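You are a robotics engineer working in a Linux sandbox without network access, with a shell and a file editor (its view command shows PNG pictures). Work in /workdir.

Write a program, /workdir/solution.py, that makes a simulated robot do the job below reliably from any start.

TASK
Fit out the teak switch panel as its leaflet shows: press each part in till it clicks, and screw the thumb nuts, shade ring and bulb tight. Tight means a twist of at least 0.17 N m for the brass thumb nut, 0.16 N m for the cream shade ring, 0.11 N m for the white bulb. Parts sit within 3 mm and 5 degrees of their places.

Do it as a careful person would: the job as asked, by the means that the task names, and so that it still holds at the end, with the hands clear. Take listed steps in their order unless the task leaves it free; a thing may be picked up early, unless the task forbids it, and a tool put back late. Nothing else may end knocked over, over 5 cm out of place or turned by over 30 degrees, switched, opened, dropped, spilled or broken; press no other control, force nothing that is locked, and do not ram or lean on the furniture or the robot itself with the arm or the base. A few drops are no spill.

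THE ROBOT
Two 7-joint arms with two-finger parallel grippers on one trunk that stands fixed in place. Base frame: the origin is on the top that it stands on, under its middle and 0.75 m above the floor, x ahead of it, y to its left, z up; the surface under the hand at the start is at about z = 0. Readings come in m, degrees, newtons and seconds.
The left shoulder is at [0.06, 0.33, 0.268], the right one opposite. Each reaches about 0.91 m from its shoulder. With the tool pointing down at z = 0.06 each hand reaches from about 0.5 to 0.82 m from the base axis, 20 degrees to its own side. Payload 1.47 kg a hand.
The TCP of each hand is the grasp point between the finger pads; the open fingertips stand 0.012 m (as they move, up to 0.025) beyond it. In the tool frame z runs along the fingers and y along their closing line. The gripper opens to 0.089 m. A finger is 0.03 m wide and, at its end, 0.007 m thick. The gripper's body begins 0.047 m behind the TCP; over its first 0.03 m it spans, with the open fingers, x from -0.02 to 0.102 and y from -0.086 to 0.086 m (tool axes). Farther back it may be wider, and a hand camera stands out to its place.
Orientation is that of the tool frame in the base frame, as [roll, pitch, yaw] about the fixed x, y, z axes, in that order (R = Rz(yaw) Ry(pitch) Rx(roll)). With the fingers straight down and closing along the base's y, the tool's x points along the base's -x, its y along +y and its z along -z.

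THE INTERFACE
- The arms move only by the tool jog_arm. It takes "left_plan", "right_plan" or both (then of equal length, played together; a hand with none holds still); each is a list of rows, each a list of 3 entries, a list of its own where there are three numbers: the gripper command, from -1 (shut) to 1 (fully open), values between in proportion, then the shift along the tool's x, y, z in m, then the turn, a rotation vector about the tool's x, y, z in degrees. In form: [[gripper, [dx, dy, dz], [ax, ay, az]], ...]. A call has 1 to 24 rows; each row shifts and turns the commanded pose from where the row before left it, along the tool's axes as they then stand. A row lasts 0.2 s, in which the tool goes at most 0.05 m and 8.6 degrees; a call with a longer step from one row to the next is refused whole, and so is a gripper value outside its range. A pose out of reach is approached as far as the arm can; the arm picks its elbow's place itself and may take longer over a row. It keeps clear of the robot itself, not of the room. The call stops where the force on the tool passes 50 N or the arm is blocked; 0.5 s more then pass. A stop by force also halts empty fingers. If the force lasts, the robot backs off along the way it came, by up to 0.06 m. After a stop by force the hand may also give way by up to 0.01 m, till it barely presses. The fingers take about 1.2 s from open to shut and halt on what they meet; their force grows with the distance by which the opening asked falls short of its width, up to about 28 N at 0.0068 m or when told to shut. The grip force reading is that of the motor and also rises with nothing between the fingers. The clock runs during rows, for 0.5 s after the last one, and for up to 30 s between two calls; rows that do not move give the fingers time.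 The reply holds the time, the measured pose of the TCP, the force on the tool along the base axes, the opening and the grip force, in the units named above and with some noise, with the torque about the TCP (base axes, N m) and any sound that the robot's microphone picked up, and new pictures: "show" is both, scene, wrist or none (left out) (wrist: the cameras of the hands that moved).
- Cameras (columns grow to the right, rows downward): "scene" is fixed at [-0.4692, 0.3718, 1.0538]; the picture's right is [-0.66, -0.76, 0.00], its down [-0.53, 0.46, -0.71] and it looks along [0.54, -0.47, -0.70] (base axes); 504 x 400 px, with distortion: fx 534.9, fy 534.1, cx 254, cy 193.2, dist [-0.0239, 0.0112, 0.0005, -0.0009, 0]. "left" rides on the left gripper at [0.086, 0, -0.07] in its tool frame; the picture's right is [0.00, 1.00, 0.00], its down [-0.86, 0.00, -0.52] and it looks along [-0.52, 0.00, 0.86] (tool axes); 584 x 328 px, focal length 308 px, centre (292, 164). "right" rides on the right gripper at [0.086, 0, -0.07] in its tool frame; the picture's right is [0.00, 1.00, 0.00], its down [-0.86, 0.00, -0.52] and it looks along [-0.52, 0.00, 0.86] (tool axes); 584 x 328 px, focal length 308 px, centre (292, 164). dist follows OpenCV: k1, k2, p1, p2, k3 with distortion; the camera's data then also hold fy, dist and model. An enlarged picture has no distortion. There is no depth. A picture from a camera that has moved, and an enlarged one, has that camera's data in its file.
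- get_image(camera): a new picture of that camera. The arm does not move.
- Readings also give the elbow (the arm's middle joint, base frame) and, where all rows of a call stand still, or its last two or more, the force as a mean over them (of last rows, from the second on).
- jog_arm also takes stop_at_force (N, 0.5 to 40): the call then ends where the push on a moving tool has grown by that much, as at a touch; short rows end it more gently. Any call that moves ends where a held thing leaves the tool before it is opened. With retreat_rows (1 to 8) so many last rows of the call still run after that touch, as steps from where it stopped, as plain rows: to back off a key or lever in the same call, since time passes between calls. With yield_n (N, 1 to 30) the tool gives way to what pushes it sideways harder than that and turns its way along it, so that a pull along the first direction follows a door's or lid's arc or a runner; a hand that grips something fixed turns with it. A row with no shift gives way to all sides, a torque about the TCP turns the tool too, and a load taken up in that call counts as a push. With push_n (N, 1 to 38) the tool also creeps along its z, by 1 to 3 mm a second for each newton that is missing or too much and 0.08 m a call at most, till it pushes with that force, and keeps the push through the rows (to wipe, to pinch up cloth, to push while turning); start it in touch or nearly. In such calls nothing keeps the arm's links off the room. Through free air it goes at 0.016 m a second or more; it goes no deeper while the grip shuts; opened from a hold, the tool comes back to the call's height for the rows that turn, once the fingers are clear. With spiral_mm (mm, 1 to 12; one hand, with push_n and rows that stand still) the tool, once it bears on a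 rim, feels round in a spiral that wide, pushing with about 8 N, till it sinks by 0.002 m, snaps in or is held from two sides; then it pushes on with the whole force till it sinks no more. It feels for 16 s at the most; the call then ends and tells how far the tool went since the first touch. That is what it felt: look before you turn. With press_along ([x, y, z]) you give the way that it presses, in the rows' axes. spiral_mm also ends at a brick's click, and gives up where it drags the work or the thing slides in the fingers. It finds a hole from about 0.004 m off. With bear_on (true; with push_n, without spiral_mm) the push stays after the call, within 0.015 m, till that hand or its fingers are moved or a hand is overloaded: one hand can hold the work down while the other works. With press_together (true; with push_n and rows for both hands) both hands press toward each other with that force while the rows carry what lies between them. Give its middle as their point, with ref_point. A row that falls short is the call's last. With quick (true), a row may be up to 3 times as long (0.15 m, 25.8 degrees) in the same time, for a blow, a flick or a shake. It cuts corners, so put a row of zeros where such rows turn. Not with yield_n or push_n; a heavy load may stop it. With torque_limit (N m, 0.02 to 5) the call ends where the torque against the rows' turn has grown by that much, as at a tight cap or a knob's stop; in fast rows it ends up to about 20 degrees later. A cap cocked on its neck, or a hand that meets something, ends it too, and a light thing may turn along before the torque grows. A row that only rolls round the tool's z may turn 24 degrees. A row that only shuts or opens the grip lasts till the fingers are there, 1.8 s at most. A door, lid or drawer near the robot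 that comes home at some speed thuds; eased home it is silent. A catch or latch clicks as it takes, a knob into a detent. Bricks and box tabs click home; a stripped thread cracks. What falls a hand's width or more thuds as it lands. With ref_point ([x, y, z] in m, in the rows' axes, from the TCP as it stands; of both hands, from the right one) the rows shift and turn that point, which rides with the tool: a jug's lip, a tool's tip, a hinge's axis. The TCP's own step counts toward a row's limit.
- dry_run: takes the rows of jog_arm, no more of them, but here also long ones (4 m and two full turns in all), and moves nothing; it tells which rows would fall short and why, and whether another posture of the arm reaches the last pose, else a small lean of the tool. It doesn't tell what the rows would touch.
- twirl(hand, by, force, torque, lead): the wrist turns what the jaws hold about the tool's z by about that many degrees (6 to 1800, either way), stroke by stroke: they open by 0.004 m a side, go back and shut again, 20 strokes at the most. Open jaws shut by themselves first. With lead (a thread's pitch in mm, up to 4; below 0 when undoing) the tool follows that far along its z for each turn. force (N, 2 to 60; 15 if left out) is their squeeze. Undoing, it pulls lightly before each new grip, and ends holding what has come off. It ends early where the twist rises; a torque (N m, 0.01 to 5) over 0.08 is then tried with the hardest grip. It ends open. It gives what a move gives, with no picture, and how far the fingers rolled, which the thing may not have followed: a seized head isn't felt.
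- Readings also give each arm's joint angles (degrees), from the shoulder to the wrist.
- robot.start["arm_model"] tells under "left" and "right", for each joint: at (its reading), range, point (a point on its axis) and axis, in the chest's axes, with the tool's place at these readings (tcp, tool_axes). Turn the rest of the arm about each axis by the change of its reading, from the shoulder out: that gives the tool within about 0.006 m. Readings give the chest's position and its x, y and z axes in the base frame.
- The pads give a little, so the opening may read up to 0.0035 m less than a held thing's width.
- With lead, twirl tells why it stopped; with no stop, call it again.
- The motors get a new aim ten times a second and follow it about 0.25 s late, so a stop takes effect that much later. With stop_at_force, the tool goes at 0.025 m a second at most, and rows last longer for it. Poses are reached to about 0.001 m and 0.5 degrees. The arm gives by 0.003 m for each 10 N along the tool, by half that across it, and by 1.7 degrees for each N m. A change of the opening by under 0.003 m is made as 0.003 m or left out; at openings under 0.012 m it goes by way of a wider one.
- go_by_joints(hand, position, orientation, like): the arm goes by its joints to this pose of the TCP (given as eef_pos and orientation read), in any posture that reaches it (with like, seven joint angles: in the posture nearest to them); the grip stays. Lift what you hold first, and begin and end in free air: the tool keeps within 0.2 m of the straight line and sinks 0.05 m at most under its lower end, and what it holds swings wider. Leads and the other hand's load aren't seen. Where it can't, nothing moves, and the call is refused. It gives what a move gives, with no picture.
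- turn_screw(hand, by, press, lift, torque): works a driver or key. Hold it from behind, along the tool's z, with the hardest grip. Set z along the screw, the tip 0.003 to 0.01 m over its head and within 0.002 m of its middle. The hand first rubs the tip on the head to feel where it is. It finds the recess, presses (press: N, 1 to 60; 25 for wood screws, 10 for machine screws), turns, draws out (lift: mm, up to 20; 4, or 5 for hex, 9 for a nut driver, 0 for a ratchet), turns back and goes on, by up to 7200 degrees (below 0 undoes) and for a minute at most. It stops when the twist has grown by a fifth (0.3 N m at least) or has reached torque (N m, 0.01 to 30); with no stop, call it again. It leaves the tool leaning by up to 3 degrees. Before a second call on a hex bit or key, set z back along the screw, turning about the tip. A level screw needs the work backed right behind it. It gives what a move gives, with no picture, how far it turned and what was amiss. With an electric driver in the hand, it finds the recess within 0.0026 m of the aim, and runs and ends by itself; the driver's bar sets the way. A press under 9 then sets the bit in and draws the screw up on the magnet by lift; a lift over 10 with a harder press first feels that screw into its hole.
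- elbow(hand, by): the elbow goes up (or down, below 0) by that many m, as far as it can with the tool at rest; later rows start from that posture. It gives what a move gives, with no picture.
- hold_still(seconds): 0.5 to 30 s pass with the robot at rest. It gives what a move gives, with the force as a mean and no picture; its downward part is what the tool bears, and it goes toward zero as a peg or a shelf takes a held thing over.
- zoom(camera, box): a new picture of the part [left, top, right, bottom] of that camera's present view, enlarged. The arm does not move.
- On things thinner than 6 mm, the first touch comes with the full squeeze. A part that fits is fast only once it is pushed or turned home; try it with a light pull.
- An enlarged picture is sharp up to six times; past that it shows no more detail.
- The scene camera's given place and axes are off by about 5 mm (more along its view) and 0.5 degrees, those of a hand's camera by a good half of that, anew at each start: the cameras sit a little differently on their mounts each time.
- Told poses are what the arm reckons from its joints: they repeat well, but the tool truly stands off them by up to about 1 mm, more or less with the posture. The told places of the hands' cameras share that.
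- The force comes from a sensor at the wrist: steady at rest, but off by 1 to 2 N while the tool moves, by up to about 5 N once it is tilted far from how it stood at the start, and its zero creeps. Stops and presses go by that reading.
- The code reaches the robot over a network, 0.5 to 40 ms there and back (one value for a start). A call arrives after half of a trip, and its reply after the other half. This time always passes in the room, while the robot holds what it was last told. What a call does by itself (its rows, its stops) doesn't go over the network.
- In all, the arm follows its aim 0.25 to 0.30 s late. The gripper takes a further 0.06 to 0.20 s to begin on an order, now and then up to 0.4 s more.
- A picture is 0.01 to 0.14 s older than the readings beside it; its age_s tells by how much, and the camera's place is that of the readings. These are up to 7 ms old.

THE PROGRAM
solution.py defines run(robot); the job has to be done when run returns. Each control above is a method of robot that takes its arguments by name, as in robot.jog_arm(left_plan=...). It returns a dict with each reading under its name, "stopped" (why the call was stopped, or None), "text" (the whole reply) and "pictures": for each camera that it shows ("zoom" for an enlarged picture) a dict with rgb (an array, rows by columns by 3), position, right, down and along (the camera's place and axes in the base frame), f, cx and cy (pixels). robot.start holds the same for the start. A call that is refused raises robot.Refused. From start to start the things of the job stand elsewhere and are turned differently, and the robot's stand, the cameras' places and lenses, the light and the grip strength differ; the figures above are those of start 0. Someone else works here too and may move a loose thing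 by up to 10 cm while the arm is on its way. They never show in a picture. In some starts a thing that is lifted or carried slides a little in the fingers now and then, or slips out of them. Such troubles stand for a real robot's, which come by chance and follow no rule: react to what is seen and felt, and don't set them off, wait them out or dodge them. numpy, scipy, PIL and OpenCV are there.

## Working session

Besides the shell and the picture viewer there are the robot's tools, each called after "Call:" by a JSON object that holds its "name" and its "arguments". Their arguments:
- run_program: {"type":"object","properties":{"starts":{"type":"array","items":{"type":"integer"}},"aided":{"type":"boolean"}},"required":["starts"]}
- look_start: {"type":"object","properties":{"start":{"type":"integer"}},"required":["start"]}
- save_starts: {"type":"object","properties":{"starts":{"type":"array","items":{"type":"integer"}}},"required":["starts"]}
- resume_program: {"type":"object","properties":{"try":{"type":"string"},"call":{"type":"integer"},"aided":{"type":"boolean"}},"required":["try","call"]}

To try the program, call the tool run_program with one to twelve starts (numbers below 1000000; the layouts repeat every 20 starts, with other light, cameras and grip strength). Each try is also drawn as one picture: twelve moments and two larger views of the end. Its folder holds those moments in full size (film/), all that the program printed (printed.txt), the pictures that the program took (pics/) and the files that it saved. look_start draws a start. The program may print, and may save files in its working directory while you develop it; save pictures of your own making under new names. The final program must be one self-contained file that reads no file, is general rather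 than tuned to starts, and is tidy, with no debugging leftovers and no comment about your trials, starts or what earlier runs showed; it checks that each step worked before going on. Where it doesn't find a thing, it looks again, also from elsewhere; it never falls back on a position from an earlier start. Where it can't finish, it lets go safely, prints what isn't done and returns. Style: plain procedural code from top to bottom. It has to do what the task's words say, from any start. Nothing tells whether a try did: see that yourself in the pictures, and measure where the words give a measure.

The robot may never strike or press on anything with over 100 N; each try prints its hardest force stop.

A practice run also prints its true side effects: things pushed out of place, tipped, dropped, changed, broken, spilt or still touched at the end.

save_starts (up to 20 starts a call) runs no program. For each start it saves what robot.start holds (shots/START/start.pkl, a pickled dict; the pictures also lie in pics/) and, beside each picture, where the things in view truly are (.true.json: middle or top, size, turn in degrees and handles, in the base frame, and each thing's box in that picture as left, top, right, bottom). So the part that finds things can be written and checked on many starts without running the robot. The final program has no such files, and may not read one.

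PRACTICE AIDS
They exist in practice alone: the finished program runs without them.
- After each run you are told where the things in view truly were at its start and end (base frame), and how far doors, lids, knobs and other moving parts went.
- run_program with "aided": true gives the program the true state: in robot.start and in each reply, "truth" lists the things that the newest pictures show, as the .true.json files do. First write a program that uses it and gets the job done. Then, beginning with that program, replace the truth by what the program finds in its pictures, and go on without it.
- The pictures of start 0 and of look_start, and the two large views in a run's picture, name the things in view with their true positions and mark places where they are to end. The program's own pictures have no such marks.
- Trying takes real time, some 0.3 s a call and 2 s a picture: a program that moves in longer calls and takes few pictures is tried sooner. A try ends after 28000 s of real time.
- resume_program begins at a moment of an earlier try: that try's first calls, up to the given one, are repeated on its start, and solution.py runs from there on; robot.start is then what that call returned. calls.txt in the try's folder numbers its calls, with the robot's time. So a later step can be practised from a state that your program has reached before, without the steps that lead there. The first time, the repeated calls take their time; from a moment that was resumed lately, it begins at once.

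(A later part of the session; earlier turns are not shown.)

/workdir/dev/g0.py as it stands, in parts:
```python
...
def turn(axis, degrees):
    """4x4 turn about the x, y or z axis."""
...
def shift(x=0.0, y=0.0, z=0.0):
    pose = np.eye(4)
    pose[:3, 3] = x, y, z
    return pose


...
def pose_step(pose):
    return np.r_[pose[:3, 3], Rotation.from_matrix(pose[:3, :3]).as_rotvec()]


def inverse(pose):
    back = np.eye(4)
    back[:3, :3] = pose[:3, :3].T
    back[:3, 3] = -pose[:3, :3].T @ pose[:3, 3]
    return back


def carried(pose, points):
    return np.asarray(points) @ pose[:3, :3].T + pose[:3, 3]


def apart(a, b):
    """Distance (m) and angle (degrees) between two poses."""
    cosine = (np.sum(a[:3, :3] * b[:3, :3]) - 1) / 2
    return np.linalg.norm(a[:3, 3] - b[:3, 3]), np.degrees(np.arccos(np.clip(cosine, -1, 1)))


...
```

View /workdir/tmp/sheet.png

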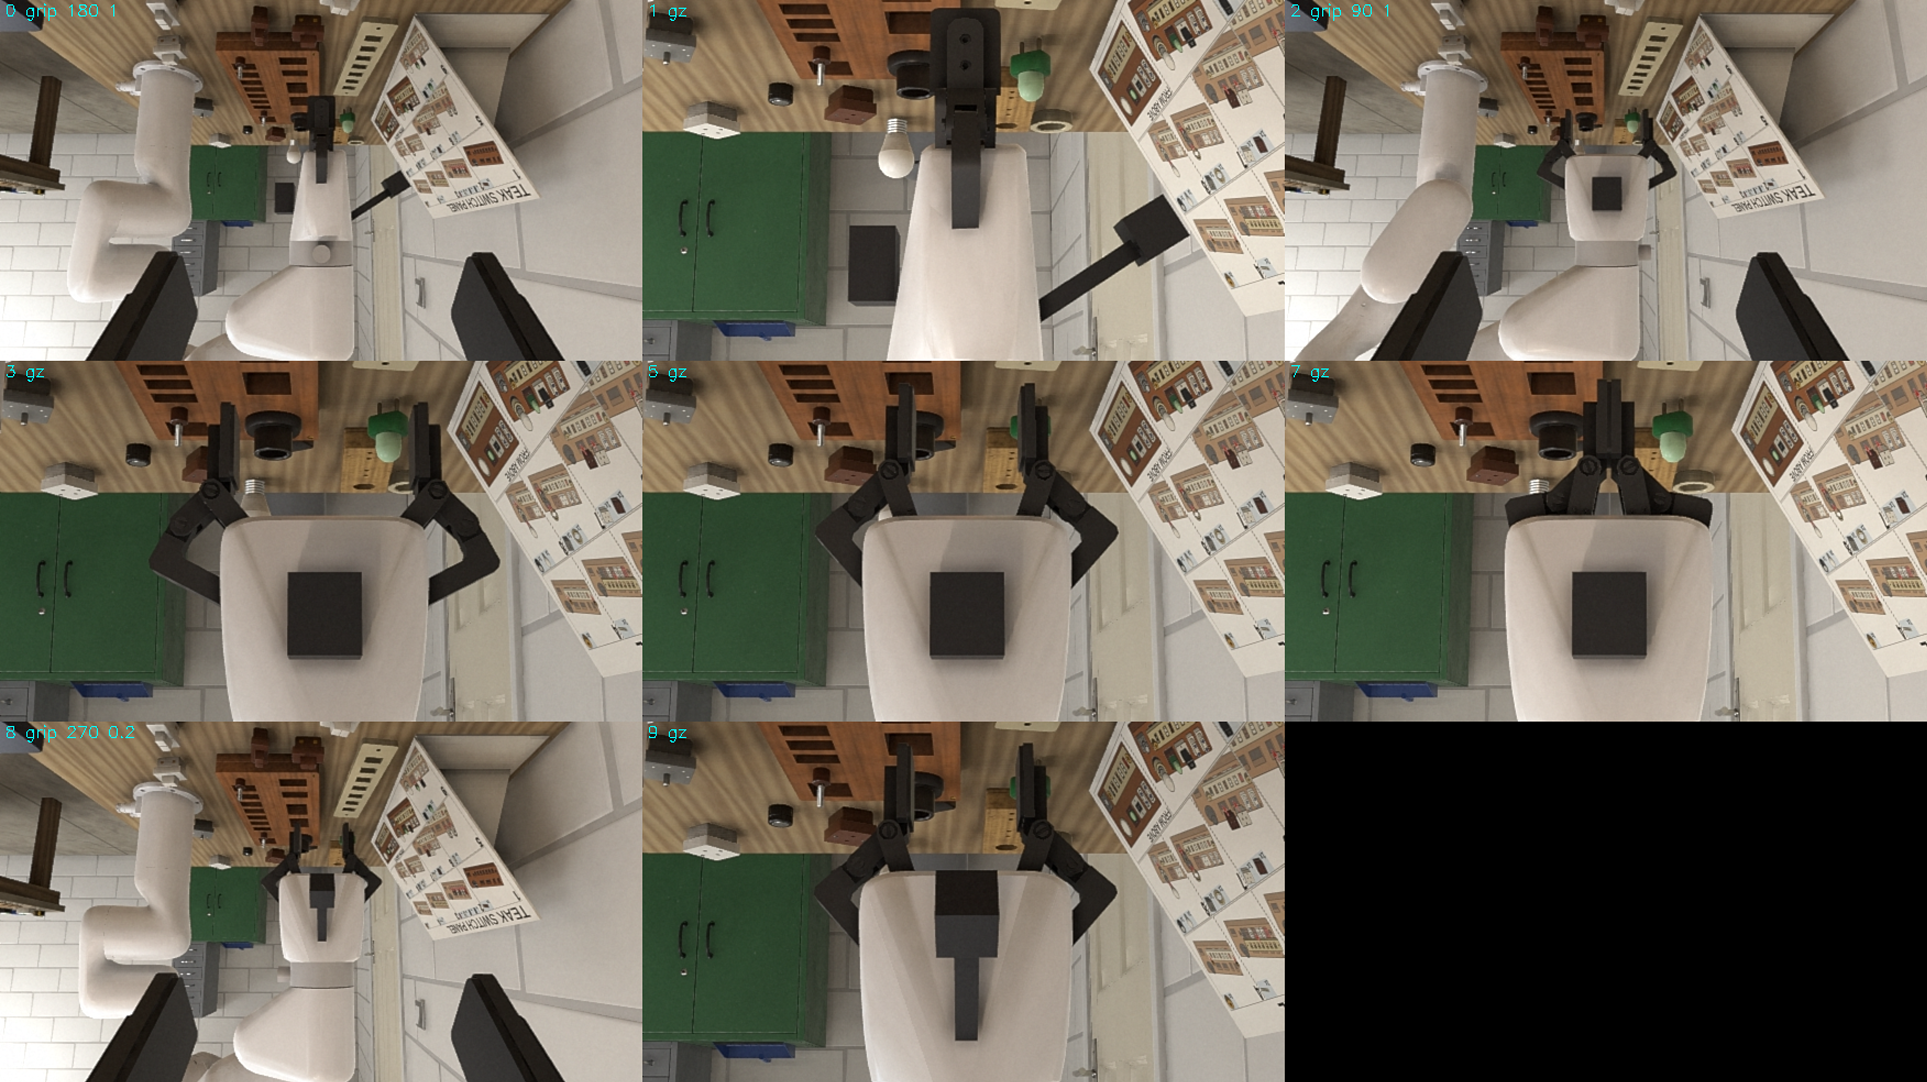

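```bash
cd /workdir/dev; cat > k0.py <<'E'
from g0 import *
SHOULDER={'left':np.array([0.06,0.33,0.268]),'right':np.array([0.06,-0.33,0.268])}
RANGE=np.array([[-175.0, 175.0], [-116.0, 118.0], [-175.0, 175.0], [-3.0, 181.0], [-175.0, 175.0], [-95.0, 178.0], [-175.0, 175.0]])
SENSE={'left':np.array([-1,1,-1,1,-1,1,-1]),'right':np.ones(7)}
UPPER_ARM=np.array([0.0525,0,0.293]);FOREARM=np.array([-0.0775,0,0.3425]);WRIST=np.array([-0.076,0,0.247])
def turns(axis, degrees):
    i, j = {"y": (2, 0), "z": (0, 1)}[axis]
    poses = np.tile(np.eye(4), (len(degrees), 1, 1))
    c, s = np.cos(np.radians(degrees)), np.sin(np.radians(degrees))
    poses[:, i, i], poses[:, i, j], poses[:, j, i], poses[:, j, j] = c, -s, s, c
    return poses
def link_poses(hand, joints):
    q=(np.atleast_2d(joints)*SENSE[hand]).T
    column=shift(*SHOULDER[hand])@turns('z',q[0])
    shoulder=column@turns('y',q[1])
    upper=shoulder@turns('z',q[2])
    elbow=upper@shift(*UPPER_ARM)@turns('y',q[3])
    fore=elbow@shift(*FOREARM)@turns('z',q[4])
    wrist=fore@turns('y',q[5])
    tool=wrist@shift(*WRIST)@turns('z',q[6]+180)
    return column,shoulder,upper,elbow,fore,wrist,tool
def postures(hand, tool):
    roll=np.arange(-172,173,3.0)
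    wrist=tool@turns('z',-roll-180)@shift(*-WRIST)
    line=wrist[:,:3,3]-SHOULDER[hand]; span=np.linalg.norm(line,axis=1); line=line/span[:,None]
    a,b=np.linalg.norm(UPPER_ARM),np.linalg.norm(FOREARM)
    with np.errstate(invalid='ignore',divide='ignore'):
        bend=np.degrees(np.arccos((span**2-a*a-b*b)/(2*a*b))+np.arctan2(UPPER_ARM[0],UPPER_ARM[2])-np.arctan2(FOREARM[0],FOREARM[2]))
        inner=UPPER_ARM+turns('y',bend)[:,:3,:3]@FOREARM
        lean=np.arctan2(inner[:,0],inner[:,2])
        slant=np.radians(bend)-lean
        axis=wrist[:,:3,1]; along=np.sum(axis*line,1); side=axis-along[:,None]*line; size=np.linalg.norm(side,axis=1); side/=size[:,None]
        swing=np.arccos(-along/size/np.tan(slant))
    found=[]
    for way in (1,-1):
        normal=side*np.cos(swing)[:,None]+way*np.cross(line,side)*np.sin(swing)[:,None]
        upper=np.stack([normal,np.cross(line,normal),line],2)@turns('y',-np.degrees(lean))[:,:3,:3]
        rest=(upper@turns('y',bend)[:,:3,:3]).transpose(0,2,1)@wrist[:,:3,:3]
        for flip in (1,-1):
            q=np.degrees([np.arctan2(flip*upper[:,1,2],flip*upper[:,0,2]),flip*np.arccos(np.clip(upper[:,2,2],-1,1)),np.arctan2(flip*upper[:,2,1],-flip*upper[:,2,0]),np.radians(bend),np.arctan2(-rest[:,0,1],rest[:,1,1]),np.arctan2(-rest[:,2,0],rest[:,2,2]),np.radians(roll)]).T
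            found.append(q*SENSE[hand])
    found=np.vstack(found)
    return found[np.all((found>RANGE[:,0]+2)&(found<RANGE[:,1]-2),1)]
def down(x,y,z,cam,tilt=0):
    "tool pointing down, camera on the side with heading cam; tilt>0 leans the fingers away from the camera"
    return shift(x,y,z)@turn('z',cam)@turn('y',tilt)@turn('x',180)
if __name__=='__main__':
    np.set_printoptions(precision=1,suppress=True,linewidth=160)
    for h,q in [('left',[44.8, 4.4, 4.6, 96.5, -0.4, 79.0, -130.6]),('right',[-69.8, -14.8, -1.5, 111.3, -0.4, 83.4, 108.7]),('left',[105.1, -21.2, -30.6, 160.0, 118.4, -33.3, 95.9])]:
        T=link_poses(h,q)[-1][0];print((T[:3,3]*1000),Rotation.from_matrix(T[:3,:3]).as_euler('xyz',degrees=True))
        Q=postures(h,T);print(len(Q),np.abs(link_poses(h,Q)[-1]-T).max(),Q[np.abs(Q-q).sum(1).argmin()])
    for x in (0.212,0.232):
        Q=postures('right',down(x,-0.33,0.07,90))
        L=link_poses('right',Q)
        print(x,len(Q))
        for q,e,w in list(zip(Q,L[3][:,:3,3],L[5][:,:3,3]))[::3]: print(q,e*100,w*100)
E
python3 k0.py
```

```text
[388.4 -50.  320.7] [-179.9    0.1  179.9]
94 2.1250362580715887e-15 [  51.3    4.4   -2.3   96.5    0.1   79.  -131. ]
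[ 186.9 -710.8  356. ] [-179.9    0.  -179.9]
104 6.839147304038562e-16 [-63.4 -14.9  -6.9 111.3  -1.8  83.4 110. ]
[268.6 114.4 124.4] [-179.8   26.9  149.9]
128 1.3322676295501878e-15 [107.4 -21.8 -32.6 160.2 117.3 -34.1  97. ]
0.212 108
[ -76.7   89.6  107.7  174.5  107.6  -91.3 -172. ] [ 17.6 -60.4  28.6] [ 20.1 -25.5  31.7]
[  82.2   72.3 -111.6  172.9 -113.6  -75.1   -1. ] [14.6 -6.6 37.5] [ 21.1 -40.6  31.7]
[  88.7   56.8 -116.   171.  -120.8  -61.1    8. ] [11.2 -9.9 44.8] [ 22.3 -40.5  31.7]
[  95.1   45.8 -120.   169.2 -127.8  -51.9   17. ] [  8.8 -13.5  49.1] [ 23.4 -40.3  31.7]
[ 101.5   37.7 -123.7  167.6 -134.6  -45.6   26. ] [  7.2 -16.8  51.8] [ 24.5 -39.8  31.7]
[ 108.2   31.4 -127.6  166.1 -141.2  -41.2   35. ] [  6.  -19.8  53.5] [ 25.6 -39.2  31.7]
[ 115.7   26.3 -132.1  164.8 -147.7  -38.1   44. ] [  5.2 -22.4  54.6] [ 26.5 -38.5  31.7]
[ 124.2   22.2 -137.6  163.8 -154.1  -35.8   53. ] [  4.7 -24.8  55.4] [ 27.3 -37.6  31.7]
[ 134.4   18.9 -144.6  162.9 -160.5  -34.2   62. ] [  4.3 -27.   55.9] [ 27.9 -36.6  31.7]
[ 146.8   16.4 -153.7  162.3 -166.8  -33.2   71. ] [  4.1 -29.   56.2] [ 28.4 -35.5  31.7]
[-159.8   14.9  163.8  162.   172.4  -32.6  101. ] [  4.  -35.3  56.4] [ 28.7 -31.5  31.7]
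[-145.3   16.7  152.6  162.4  166.1  -33.3  110. ] [  4.1 -37.2  56.2] [ 28.3 -30.4  31.7]
[-133.2   19.3  143.7  163.   159.8  -34.4  119. ] [  4.4 -39.3  55.9] [ 27.8 -29.3  31.7]
[-123.2   22.7  136.9  163.9  153.4  -36.   128. ] [  4.8 -41.4  55.3] [ 27.2 -28.3  31.7]
[-114.8   26.9  131.6  165.   147.   -38.4  137. ] [  5.3 -43.8  54.5] [ 26.4 -27.4  31.7]
[-107.4   32.   127.2  166.3  140.5  -41.6  146. ] [  6.1 -46.5  53.3] [ 25.4 -26.7  31.7]
[-100.8   38.5  123.3  167.7  133.9  -46.2  155. ] [  7.3 -49.5  51.5] [ 24.4 -26.1  31.7]
[-94.4  46.9 119.5 169.4 127.1 -52.8 164. ] [  9.1 -52.9  48.7] [ 23.3 -25.7  31.7]
[ 103.3  -89.6  -72.3  174.5  107.6  -91.3 -172. ] [ 17.6 -60.4  28.6] [ 20.1 -25.5  31.7]
[ -97.8  -72.3   68.4  172.9 -113.6  -75.1   -1. ] [14.6 -6.6 37.5] [ 21.1 -40.6  31.7]
[ -91.3  -56.8   64.   171.  -120.8  -61.1    8. ] [11.2 -9.9 44.8] [ 22.3 -40.5  31.7]
[ -84.9  -45.8   60.   169.2 -127.8  -51.9   17. ] [  8.8 -13.5  49.1] [ 23.4 -40.3  31.7]
[ -78.5  -37.7   56.3  167.6 -134.6  -45.6   26. ] [  7.2 -16.8  51.8] [ 24.5 -39.8  31.7]
[ -71.8  -31.4   52.4  166.1 -141.2  -41.2   35. ] [  6.  -19.8  53.5] [ 25.6 -39.2  31.7]
[ -64.3  -26.3   47.9  164.8 -147.7  -38.1   44. ] [  5.2 -22.4  54.6] [ 26.5 -38.5  31.7]
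[ -55.8  -22.2   42.4  163.8 -154.1  -35.8   53. ] [  4.7 -24.8  55.4] [ 27.3 -37.6  31.7]
[ -45.6  -18.9   35.4  162.9 -160.5  -34.2   62. ] [  4.3 -27.   55.9] [ 27.9 -36.6  31.7]
[ -33.2  -16.4   26.3  162.3 -166.8  -33.2   71. ] [  4.1 -29.   56.2] [ 28.4 -35.5  31.7]
[ 20.2 -14.9 -16.2 162.  172.4 -32.6 101. ] [  4.  -35.3  56.4] [ 28.7 -31.5  31.7]
[ 34.7 -16.7 -27.4 162.4 166.1 -33.3 110. ] [  4.1 -37.2  56.2] [ 28.3 -30.4  31.7]
[ 46.8 -19.3 -36.3 163.  159.8 -34.4 119. ] [  4.4 -39.3  55.9] [ 27.8 -29.3  31.7]
[ 56.8 -22.7 -43.1 163.9 153.4 -36.  128. ] [  4.8 -41.4  55.3] [ 27.2 -28.3  31.7]
[ 65.2 -26.9 -48.4 165.  147.  -38.4 137. ] [  5.3 -43.8  54.5] [ 26.4 -27.4  31.7]
[ 72.6 -32.  -52.8 166.3 140.5 -41.6 146. ] [  6.1 -46.5  53.3] [ 25.4 -26.7  31.7]
[ 79.2 -38.5 -56.7 167.7 133.9 -46.2 155. ] [  7.3 -49.5  51.5] [ 24.4 -26.1  31.7]
[ 85.6 -46.9 -60.5 169.4 127.1 -52.8 164. ] [  9.1 -52.9  48.7] [ 23.3 -25.7  31.7]
0.232 108
[  76.6   85.7 -106.   170.2 -106.5  -88.4   -4. ] [17.6 -5.8 30.4] [ 22.7 -40.6  31.7]
[  83.1   63.8 -109.9  168.2 -114.8  -68.3    5. ] [14.  -8.3 41.4] [ 23.9 -40.6  31.7]
[  88.8   49.6 -113.3  166.3 -122.5  -56.1   14. ] [ 11.3 -12.1  47.4] [ 25.  -40.4  31.7]
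[  94.3   39.7 -116.3  164.6 -129.8  -48.2   23. ] [  9.4 -15.8  50.8] [ 26.2 -40.   31.7]
[  99.9   32.2 -119.2  163.  -136.9  -42.8   32. ] [  8.2 -19.   53. ] [ 27.2 -39.4  31.7]
[ 106.    26.2 -122.6  161.6 -143.8  -39.1   41. ] [  7.4 -21.8  54.3] [ 28.2 -38.7  31.7]
[ 113.1   21.4 -126.8  160.4 -150.6  -36.5   50. ] [  6.8 -24.2  55.2] [ 29.  -37.9  31.7]
[ 121.9   17.3 -132.6  159.4 -157.3  -34.6   59. ] [  6.5 -26.4  55.8] [ 29.7 -36.9  31.7]
[ 133.6   14.1 -141.2  158.7 -163.9  -33.3   68. ] [  6.2 -28.5  56.2] [ 30.2 -35.8  31.7]
[ 149.3   11.6 -153.9  158.2 -170.5  -32.6   77. ] [  6.1 -30.4  56.4] [ 30.6 -34.7  31.7]
[-147.3   11.8  152.2  158.3  169.8  -32.6  104. ] [  6.1 -35.9  56.4] [ 30.6 -31.2  31.7]
[-132.1   14.4  140.   158.8  163.2  -33.5  113. ] [  6.2 -37.8  56.2] [ 30.2 -30.   31.7]
[-120.9   17.7  131.9  159.5  156.6  -34.8  122. ] [  6.5 -39.8  55.8] [ 29.6 -29.   31.7]
[-112.3   21.9  126.2  160.5  149.9  -36.7  131. ] [  6.9 -42.   55.1] [ 28.9 -28.   31.7]
[-105.3   26.8  122.2  161.7  143.1  -39.5  140. ] [  7.5 -44.5  54.2] [ 28.1 -27.2  31.7]
[-99.3  32.9 118.9 163.1 136.1 -43.3 149. ] [  8.3 -47.4  52.8] [ 27.1 -26.5  31.7]
[-93.7  40.6 115.9 164.7 129.  -48.9 158. ] [  9.6 -50.6  50.5] [ 26.  -26.   31.7]
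[-88.2  51.  112.9 166.5 121.7 -57.2 167. ] [ 11.5 -54.3  46.8] [ 24.9 -25.6  31.7]
[-101.1  -77.2   72.6  169.5 -109.4  -80.5   -1. ] [16.4 -6.3 34.8] [ 23.1 -40.6  31.7]
[ -95.   -58.4   68.9  167.6 -117.4  -63.6    8. ] [13.  -9.5 43.7] [ 24.3 -40.5  31.7]
[ -89.3  -46.    65.7  165.7 -125.   -53.1   17. ] [ 10.6 -13.4  48.7] [ 25.4 -40.3  31.7]
[ -83.8  -36.9   62.8  164.  -132.2  -46.2   26. ] [  9.  -16.9  51.7] [ 26.5 -39.8  31.7]
[ -78.1  -30.    59.7  162.5 -139.2  -41.4   35. ] [  7.9 -20.   53.5] [ 27.6 -39.2  31.7]
[ -71.7  -24.5   56.2  161.2 -146.1  -38.1   44. ] [  7.2 -22.6  54.7] [ 28.5 -38.5  31.7]
[ -64.2  -19.9   51.5  160.1 -152.8  -35.8   53. ] [  6.7 -25.   55.5] [ 29.3 -37.6  31.7]
[ -54.6  -16.2   44.9  159.2 -159.5  -34.1   62. ] [  6.4 -27.1  56. ] [ 29.9 -36.6  31.7]
[ -41.7  -13.1   35.1  158.5 -166.1  -33.    71. ] [  6.2 -29.1  56.3] [ 30.4 -35.5  31.7]
[ -24.3  -11.    20.8  158.1 -172.7  -32.4   80. ] [  6.  -31.   56.5] [ 30.7 -34.3  31.7]
[ 38.3 -12.6 -32.4 158.4 167.6 -32.9 107. ] [  6.1 -36.5  56.4] [ 30.5 -30.8  31.7]
[ 52.  -15.4 -43.1 159.  161.  -33.8 116. ] [  6.3 -38.4  56.1] [ 30.  -29.7  31.7]
[ 62.2 -19.  -50.2 159.8 154.3 -35.4 125. ] [  6.6 -40.5  55.6] [ 29.4 -28.6  31.7]
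[ 70.2 -23.4 -55.2 160.9 147.6 -37.5 134. ] [  7.  -42.8  54.9] [ 28.7 -27.7  31.7]
[ 76.8 -28.7 -59.  162.2 140.8 -40.6 143. ] [  7.7 -45.4  53.8] [ 27.8 -26.9  31.7]
[ 82.6 -35.3 -62.1 163.7 133.8 -45.  152. ] [  8.7 -48.4  52.1] [ 26.8 -26.3  31.7]
[ 88.1 -43.7 -65.  165.3 126.6 -51.3 161. ] [ 10.1 -51.8  49.5] [ 25.7 -25.8  31.7]
[ 93.7 -55.3 -68.2 167.1 119.1 -60.8 170. ] [ 12.3 -55.6  45.1] [ 24.5 -25.5  31.7]
```

```bash
cd /workdir; cat > dev/x1.py <<'E'
np.set_printoptions(precision=4,suppress=True,linewidth=160)
import pickle
S={'g':{'left':1,'right':1}}
def tool(h):
    r=S['r'];T=shift(*r[h+'_eef_pos']);T[:3,:3]=Rotation.from_euler('xyz',r[h+'_orientation'],degrees=True).as_matrix();return T
def brief(h,tag=''):
    r=S['r']
    extra=[l for l in r['text'].split('\n') if not l.startswith(('left_','right_','chest','clock')) and 'joints allow' not in l]
    print(tag,'t',r['clock'],h[0],np.round(np.array(r[h+'_eef_pos'])*1000,1),r[h+'_orientation'],'F',r[h+'_wrist_force'],'T',r[h+'_wrist_torque'],'gap',r[h+'_finger_gap'],r[h+'_grasp_force'],'q',np.round(r[h+'_joint angles']).astype(int),'STOP' if r['stopped'] else '',extra)
def rows_to(h,T,g,step=0.04,turn=8):
    s=pose_step(inverse(tool(h))@T)
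    n=int(max(1,np.ceil(np.linalg.norm(s[:3])/step),np.ceil(np.degrees(np.linalg.norm(s[3:]))/turn)))
    return [[g,(Rotation.from_rotvec(-s[3:]*i/n).apply(s[:3])/n).tolist(),(np.degrees(s[3:])/n).tolist()] for i in range(n)]
def jog(h,rows,tag='jog',**kw):
    S['r']=S['robot'].jog_arm(**{h+'_plan':rows},**kw); S['g'][h]=rows[-1][0]; brief(h,tag); return S['r']
def Z(g,n): return [[g,[0,0,0],[0,0,0]]]*n
def move(h,T,g=None,step=0.04,rest=1,tag='move',**kw):
    g=S['g'][h] if g is None else g
    return jog(h,rows_to(h,T,g,step)+Z(g,rest),tag,**kw)
def still(h,g=None,n=2,tag='still',**kw): return jog(h,Z(S['g'][h] if g is None else g,n),tag,**kw)
def G(w): return float(np.clip(w/0.0887*2-1,-1,1))
def best_posture(h,T,flip=None):
    Q=postures(h,T);q=np.array(S['r'][h+'_joint angles'])
    if flip is not None: Q=Q[(np.abs(Q[:,4])>100)==flip]
    c=np.abs(Q[:,2])/60+np.maximum(np.abs(Q)-140,0).sum(1)/20+(np.abs(Q[:,4])>100)*1+np.abs(Q-q).sum(1)/2000
    return Q[c.argmin()]
def joints(h,T,flip=None):
    like=best_posture(h,T,flip)
    try:
        S['r']=S['robot'].go_by_joints(hand=h,position=T[:3,3].tolist(),orientation=Rotation.from_matrix(T[:3,:3]).as_euler('xyz',degrees=True).tolist(),like=like.tolist())
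        brief(h,'joints like %s'%like.round().astype(int)); return True
    except S['robot'].Refused as e:
        print('refused',T[:3,3],like,e); return False
SHOTS=[]
def shot(h,tag,box=None):
    robot=S['robot']
    a=robot.get_image(camera=h) if box is None else robot.zoom(camera=h,box=[float(v) for v in box])
    p=dict(a['pictures'][h if box is None else 'zoom'])
    p.update(tag=tag,hand=h,truth=a.get('truth'),reading={k:v for k,v in S['r'].items() if k not in('pictures','text','truth','arm_model')})
    SHOTS.append(p); return p
def dump(): pickle.dump(SHOTS,open('shots.pkl','wb'))
def begin(robot):
    S['robot']=robot;S['r']=robot.start
def settle(h,T,n=3):
    for i in range(n):
        if apart(tool(h),T)[0]<0.0003: break
        move(h,T,tag='  settle')
def tip(gap): return 0.012+np.sqrt(0.055**2-(0.0355-(0.0887-gap)/2)**2)-0.042
def truth(name):
    return [(t['centre'],t['yaw'],t['tilt']) for t in S['r']['truth'] if name in t['name']]
E
cat > dev/e4.py <<'E'
def run(robot):
    begin(robot)
    B=shift(0.275,-0.35,0)@turn('z',-90)
    joints('left',down(0.3,0.3,0.25,90))
    h='right'
    for (x,y,yaw),slot,off in [((0.264,0.019,26),0,(0,0)),((0.382,-0.08,74),1,(0.0015,0)),((0.34,-0.154,-92),3,(0,0.003)),((0.271,-0.145,-11),5,(-0.0025,-0.002))]:
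        print('=========',slot,off)
        z=0.0205+tip(0.046)
        if abs(yaw)>91: yaw+=180
        P=down(x,y,z,yaw)
        still(h,G(0.06),1)
        joints(h,shift(0,0,0.1)@P); move(h,shift(0,0,0.03)@P); move(h,P,step=0.01);settle(h,P)
        still(h,-1,1,'close'); still(h,-1,2); grasp=tool(h)
        move(h,shift(0,0,0.1)@P); shot(h,'held')
        X=carried(B,[-0.1175+slot*0.02925,-0.045,0.014])+[off[0],off[1],0]
        Q=down(X[0],X[1],X[2]+z,90)
        joints(h,shift(0,0,0.07)@Q); move(h,shift(0,0,0.024)@Q,step=0.02); settle(h,shift(0,0,0.024)@Q); shot(h,'over')
        print('seat z',Q[2,3])
        move(h,shift(0,0,-0.002)@Q,step=0.002,rest=0,stop_at_force=6,tag='down')
        if tool(h)[2,3]>Q[2,3]+0.012:
            still(h,-1,10,'spiral',push_n=20,spiral_mm=5)
        else:
            still(h,-1,5,'push',push_n=12); still(h,-1,5,'push',push_n=20)
        still(h,-1,3,'rest'); shot(h,'in')
        still(h,G(0.056),1,'open'); move(h,shift(0,0,0.07)@Q); shot(h,'after'); print(truth('module')[:7])
    joints(h,down(0.3,-0.55,0.25,0))
    for T in [down(0.3,0.12,0.3,30,45),down(0.1,0.22,0.3,90,50),down(0.35,0.1,0.45,15,60)]:
        joints('left',T);still('left');shot('left','pole')
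    dump()
E
cat > dev/mk.sh <<'E'
#!/bin/bash
cd /workdir/dev
( cat g0.py; sed -n '2,/^if __name__/p' k0.py | grep -v '^if __name__'; cat x1.py $1 ) > ../solution.py
E
chmod +x dev/mk.sh; dev/mk.sh e4.py
```

```text
(no output)
```

Call:
{"name": "run_program", "arguments": {"starts": [0], "aided": true}}

```text
start 0: the program ran to its end; ended at 133 s after 102 calls; force stops 0; side effects: none; picture: runs/008_start0/film.png
truly, at the start (base frame, m): teak board middle [0.275, -0.35, 0.034], turned -90.0 degrees; cream cover strip middle [0.428, -0.274, 0.005], turned -98.0 degrees; red indicator module middle [0.264, 0.019, 0.022], turned 26.0 degrees; white switch module middle [0.382, -0.08, 0.022], turned 74.0 degrees; white switch module middle [0.119, -0.204, 0.022], turned 97.0 degrees; brown switch module middle [0.34, -0.154, 0.022], turned -92.0 degrees; white switch module middle [0.153, -0.106, 0.022], turned 3.0 degrees; brown switch module middle [0.271, -0.145, 0.022], turned -11.0 degrees; black bell push module middle [0.356, 0.083, 0.022], turned 132.0 degrees; brass thumb nut middle [0.178, 0.121, 0.009], turned -68.0 degrees; brass thumb nut middle [0.172, -0.035, 0.009], turned 59.0 degrees; porcelain fuse carrier middle [0.541, -0.037, 0.022], turned -150.0 degrees; porcelain fuse carrier middle [0.44, 0.096, 0.022], turned -32.0 degrees; white socket module middle [0.049, -0.712, 0.015], turned 125.0 degrees; brown socket module middle [0.227, -0.652, 0.015], turned 60.0 degrees; black charger middle [0.316, -0.573, 0.011], turned 119.0 degrees
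truly, at the end (base frame, m): teak board middle [0.276, -0.349, 0.034], turned -90.0 degrees; cream cover strip middle [0.428, -0.274, 0.005], turned -98.0 degrees; red indicator module middle [0.231, -0.232, 0.037], turned 90.0 degrees; white switch module middle [0.231, -0.261, 0.037], turned 90.0 degrees; white switch module middle [0.119, -0.204, 0.022], turned 97.0 degrees; brown switch module middle [0.231, -0.319, 0.037], turned -90.0 degrees; white switch module middle [0.153, -0.106, 0.022], turned 3.0 degrees; brown switch module middle [0.231, -0.377, 0.037], turned 90.0 degrees; black bell push module middle [0.356, 0.083, 0.022], turned 132.0 degrees; brass thumb nut middle [0.178, 0.121, 0.009], turned -68.0 degrees; brass thumb nut middle [0.172, -0.035, 0.009], turned 59.0 degrees; porcelain fuse carrier middle [0.541, -0.037, 0.022], turned -150.0 degrees; porcelain fuse carrier middle [0.44, 0.096, 0.022], turned -32.0 degrees; white socket module middle [0.049, -0.712, 0.015], turned 125.0 degrees; brown socket module middle [0.227, -0.652, 0.015], turned 60.0 degrees; black charger middle [0.316, -0.573, 0.011], turned 119.0 degrees
force on the tool changed by as much as was asked; the commanded pose now lies on the row's line, as far along as the tool got"]
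spiral t 121.5 r [ 231.2 -378.6   63.4] [179.9, -0.7, 90.3] F [-0.6, -0.5, 0.5] T [0.0, -0.04, -0.01] gap 0.0461 26.9 q [ 17 -68 -57 182 -57  67 -72] STOP ['the right tool went since the first touch: [0.0028, 0.0023, -0.0179]', 'heard: snap', 'stops so far: 1', "stopped in row 10 (right hand): the arm was blocked (arm near the robot's body); the commanded pose is now the measured one"]
rest t 122.6 r [ 231.3 -378.6   63.4] [-180.0, -0.7, 90.3] F [-0.9, -0.2, -0.6] T [0.0, -0.03, -0.02] gap 0.0461 27.0 q [ 17 -68 -57 182 -57  67 -72]  ['stops so far: 1']
open t 123.8 r [ 231.3 -378.6   63.4] [-180.0, -0.7, 90.3] F [0.1, -0.5, 0.0] T [0.07, 0.01, 0.01] gap 0.056 0.1 q [ 17 -68 -57 182 -57  67 -72]  ['stops so far: 1']
move t 124.9 r [ 227.6 -381.2  127.8] [180.0, -0.1, 89.8] F [0.0, -0.1, -0.1] T [0.0, 0.0, 0.0] gap 0.056 0.2 q [ 20 -80 -42 176 -41  83 -72]  ['stops so far: 1']
[([0.231, -0.232, 0.037], 90.0, 0), ([0.231, -0.261, 0.037], 90.0, 0), ([0.119, -0.204, 0.022], 97.0, 0), ([0.231, -0.319, 0.037], -90.0, 0), ([0.153, -0.106, 0.022], 3.0, 0), ([0.231, -0.377, 0.037], 90.0, 0), ([0.356, 0.083, 0.022], 132.0, 0)]
joints like [-44 -29   1 141   1  69 -43] t 126.9 r [ 300.4 -550.5  249.3] [-179.8, 0.2, 0.0] F [0.1, -0.3, -0.3] T [0.04, -0.01, 0.02] gap 0.056 0.1 q [-42 -29  -1 140   0  69 -42]  ['stops so far: 1']
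joints like [ 13 -11   3 122  32 102  43] t 128.7 l [300.  120.  300.4] [-179.7, 44.9, 30.3] F [0.2, -0.3, -0.6] T [0.0, 0.09, -0.04] gap 0.0887 0.1 q [ 13 -11   3 122  32 102  43]  ['stops so far: 1']
still t 129.6 l [300.  120.1 300.2] [-179.7, 44.9, 30.5] F [0.1, -0.1, -0.4] T [-0.01, 0.07, -0.02] gap 0.0887 0.0 q [ 13 -11   3 122  32 102  43]  ['stops so far: 1']
refused [0.1  0.22 0.3 ] [-54.0686 -85.1959 -12.0185 162.234   27.7354 140.5867  55.    ] it found no way there; nothing moved
still t 130.6 l [300.  120.1 300.2] [-179.7, 44.9, 30.5] F [0.2, -0.1, -0.5] T [-0.01, 0.09, -0.03] gap 0.0887 0.0 q [ 13 -11   3 122  32 102  43]  ['stops so far: 1']
joints like [ 20  17  -6  73  42 140  49] t 132.3 l [350.2 100.4 449.7] [-179.9, 59.7, 15.3] F [0.1, 0.1, -0.4] T [-0.02, 0.08, -0.01] gap 0.0887 0.0 q [ 18  16  -3  73  42 139  49]  ['stops so far: 1']
still t 133.2 l [350.  100.4 449.7] [-179.9, 59.8, 15.3] F [0.1, 0.1, -0.3] T [-0.01, 0.08, 0.0] gap 0.0887 0.0 q [ 18  16  -3  73  42 139  49]  ['stops so far: 1']
```

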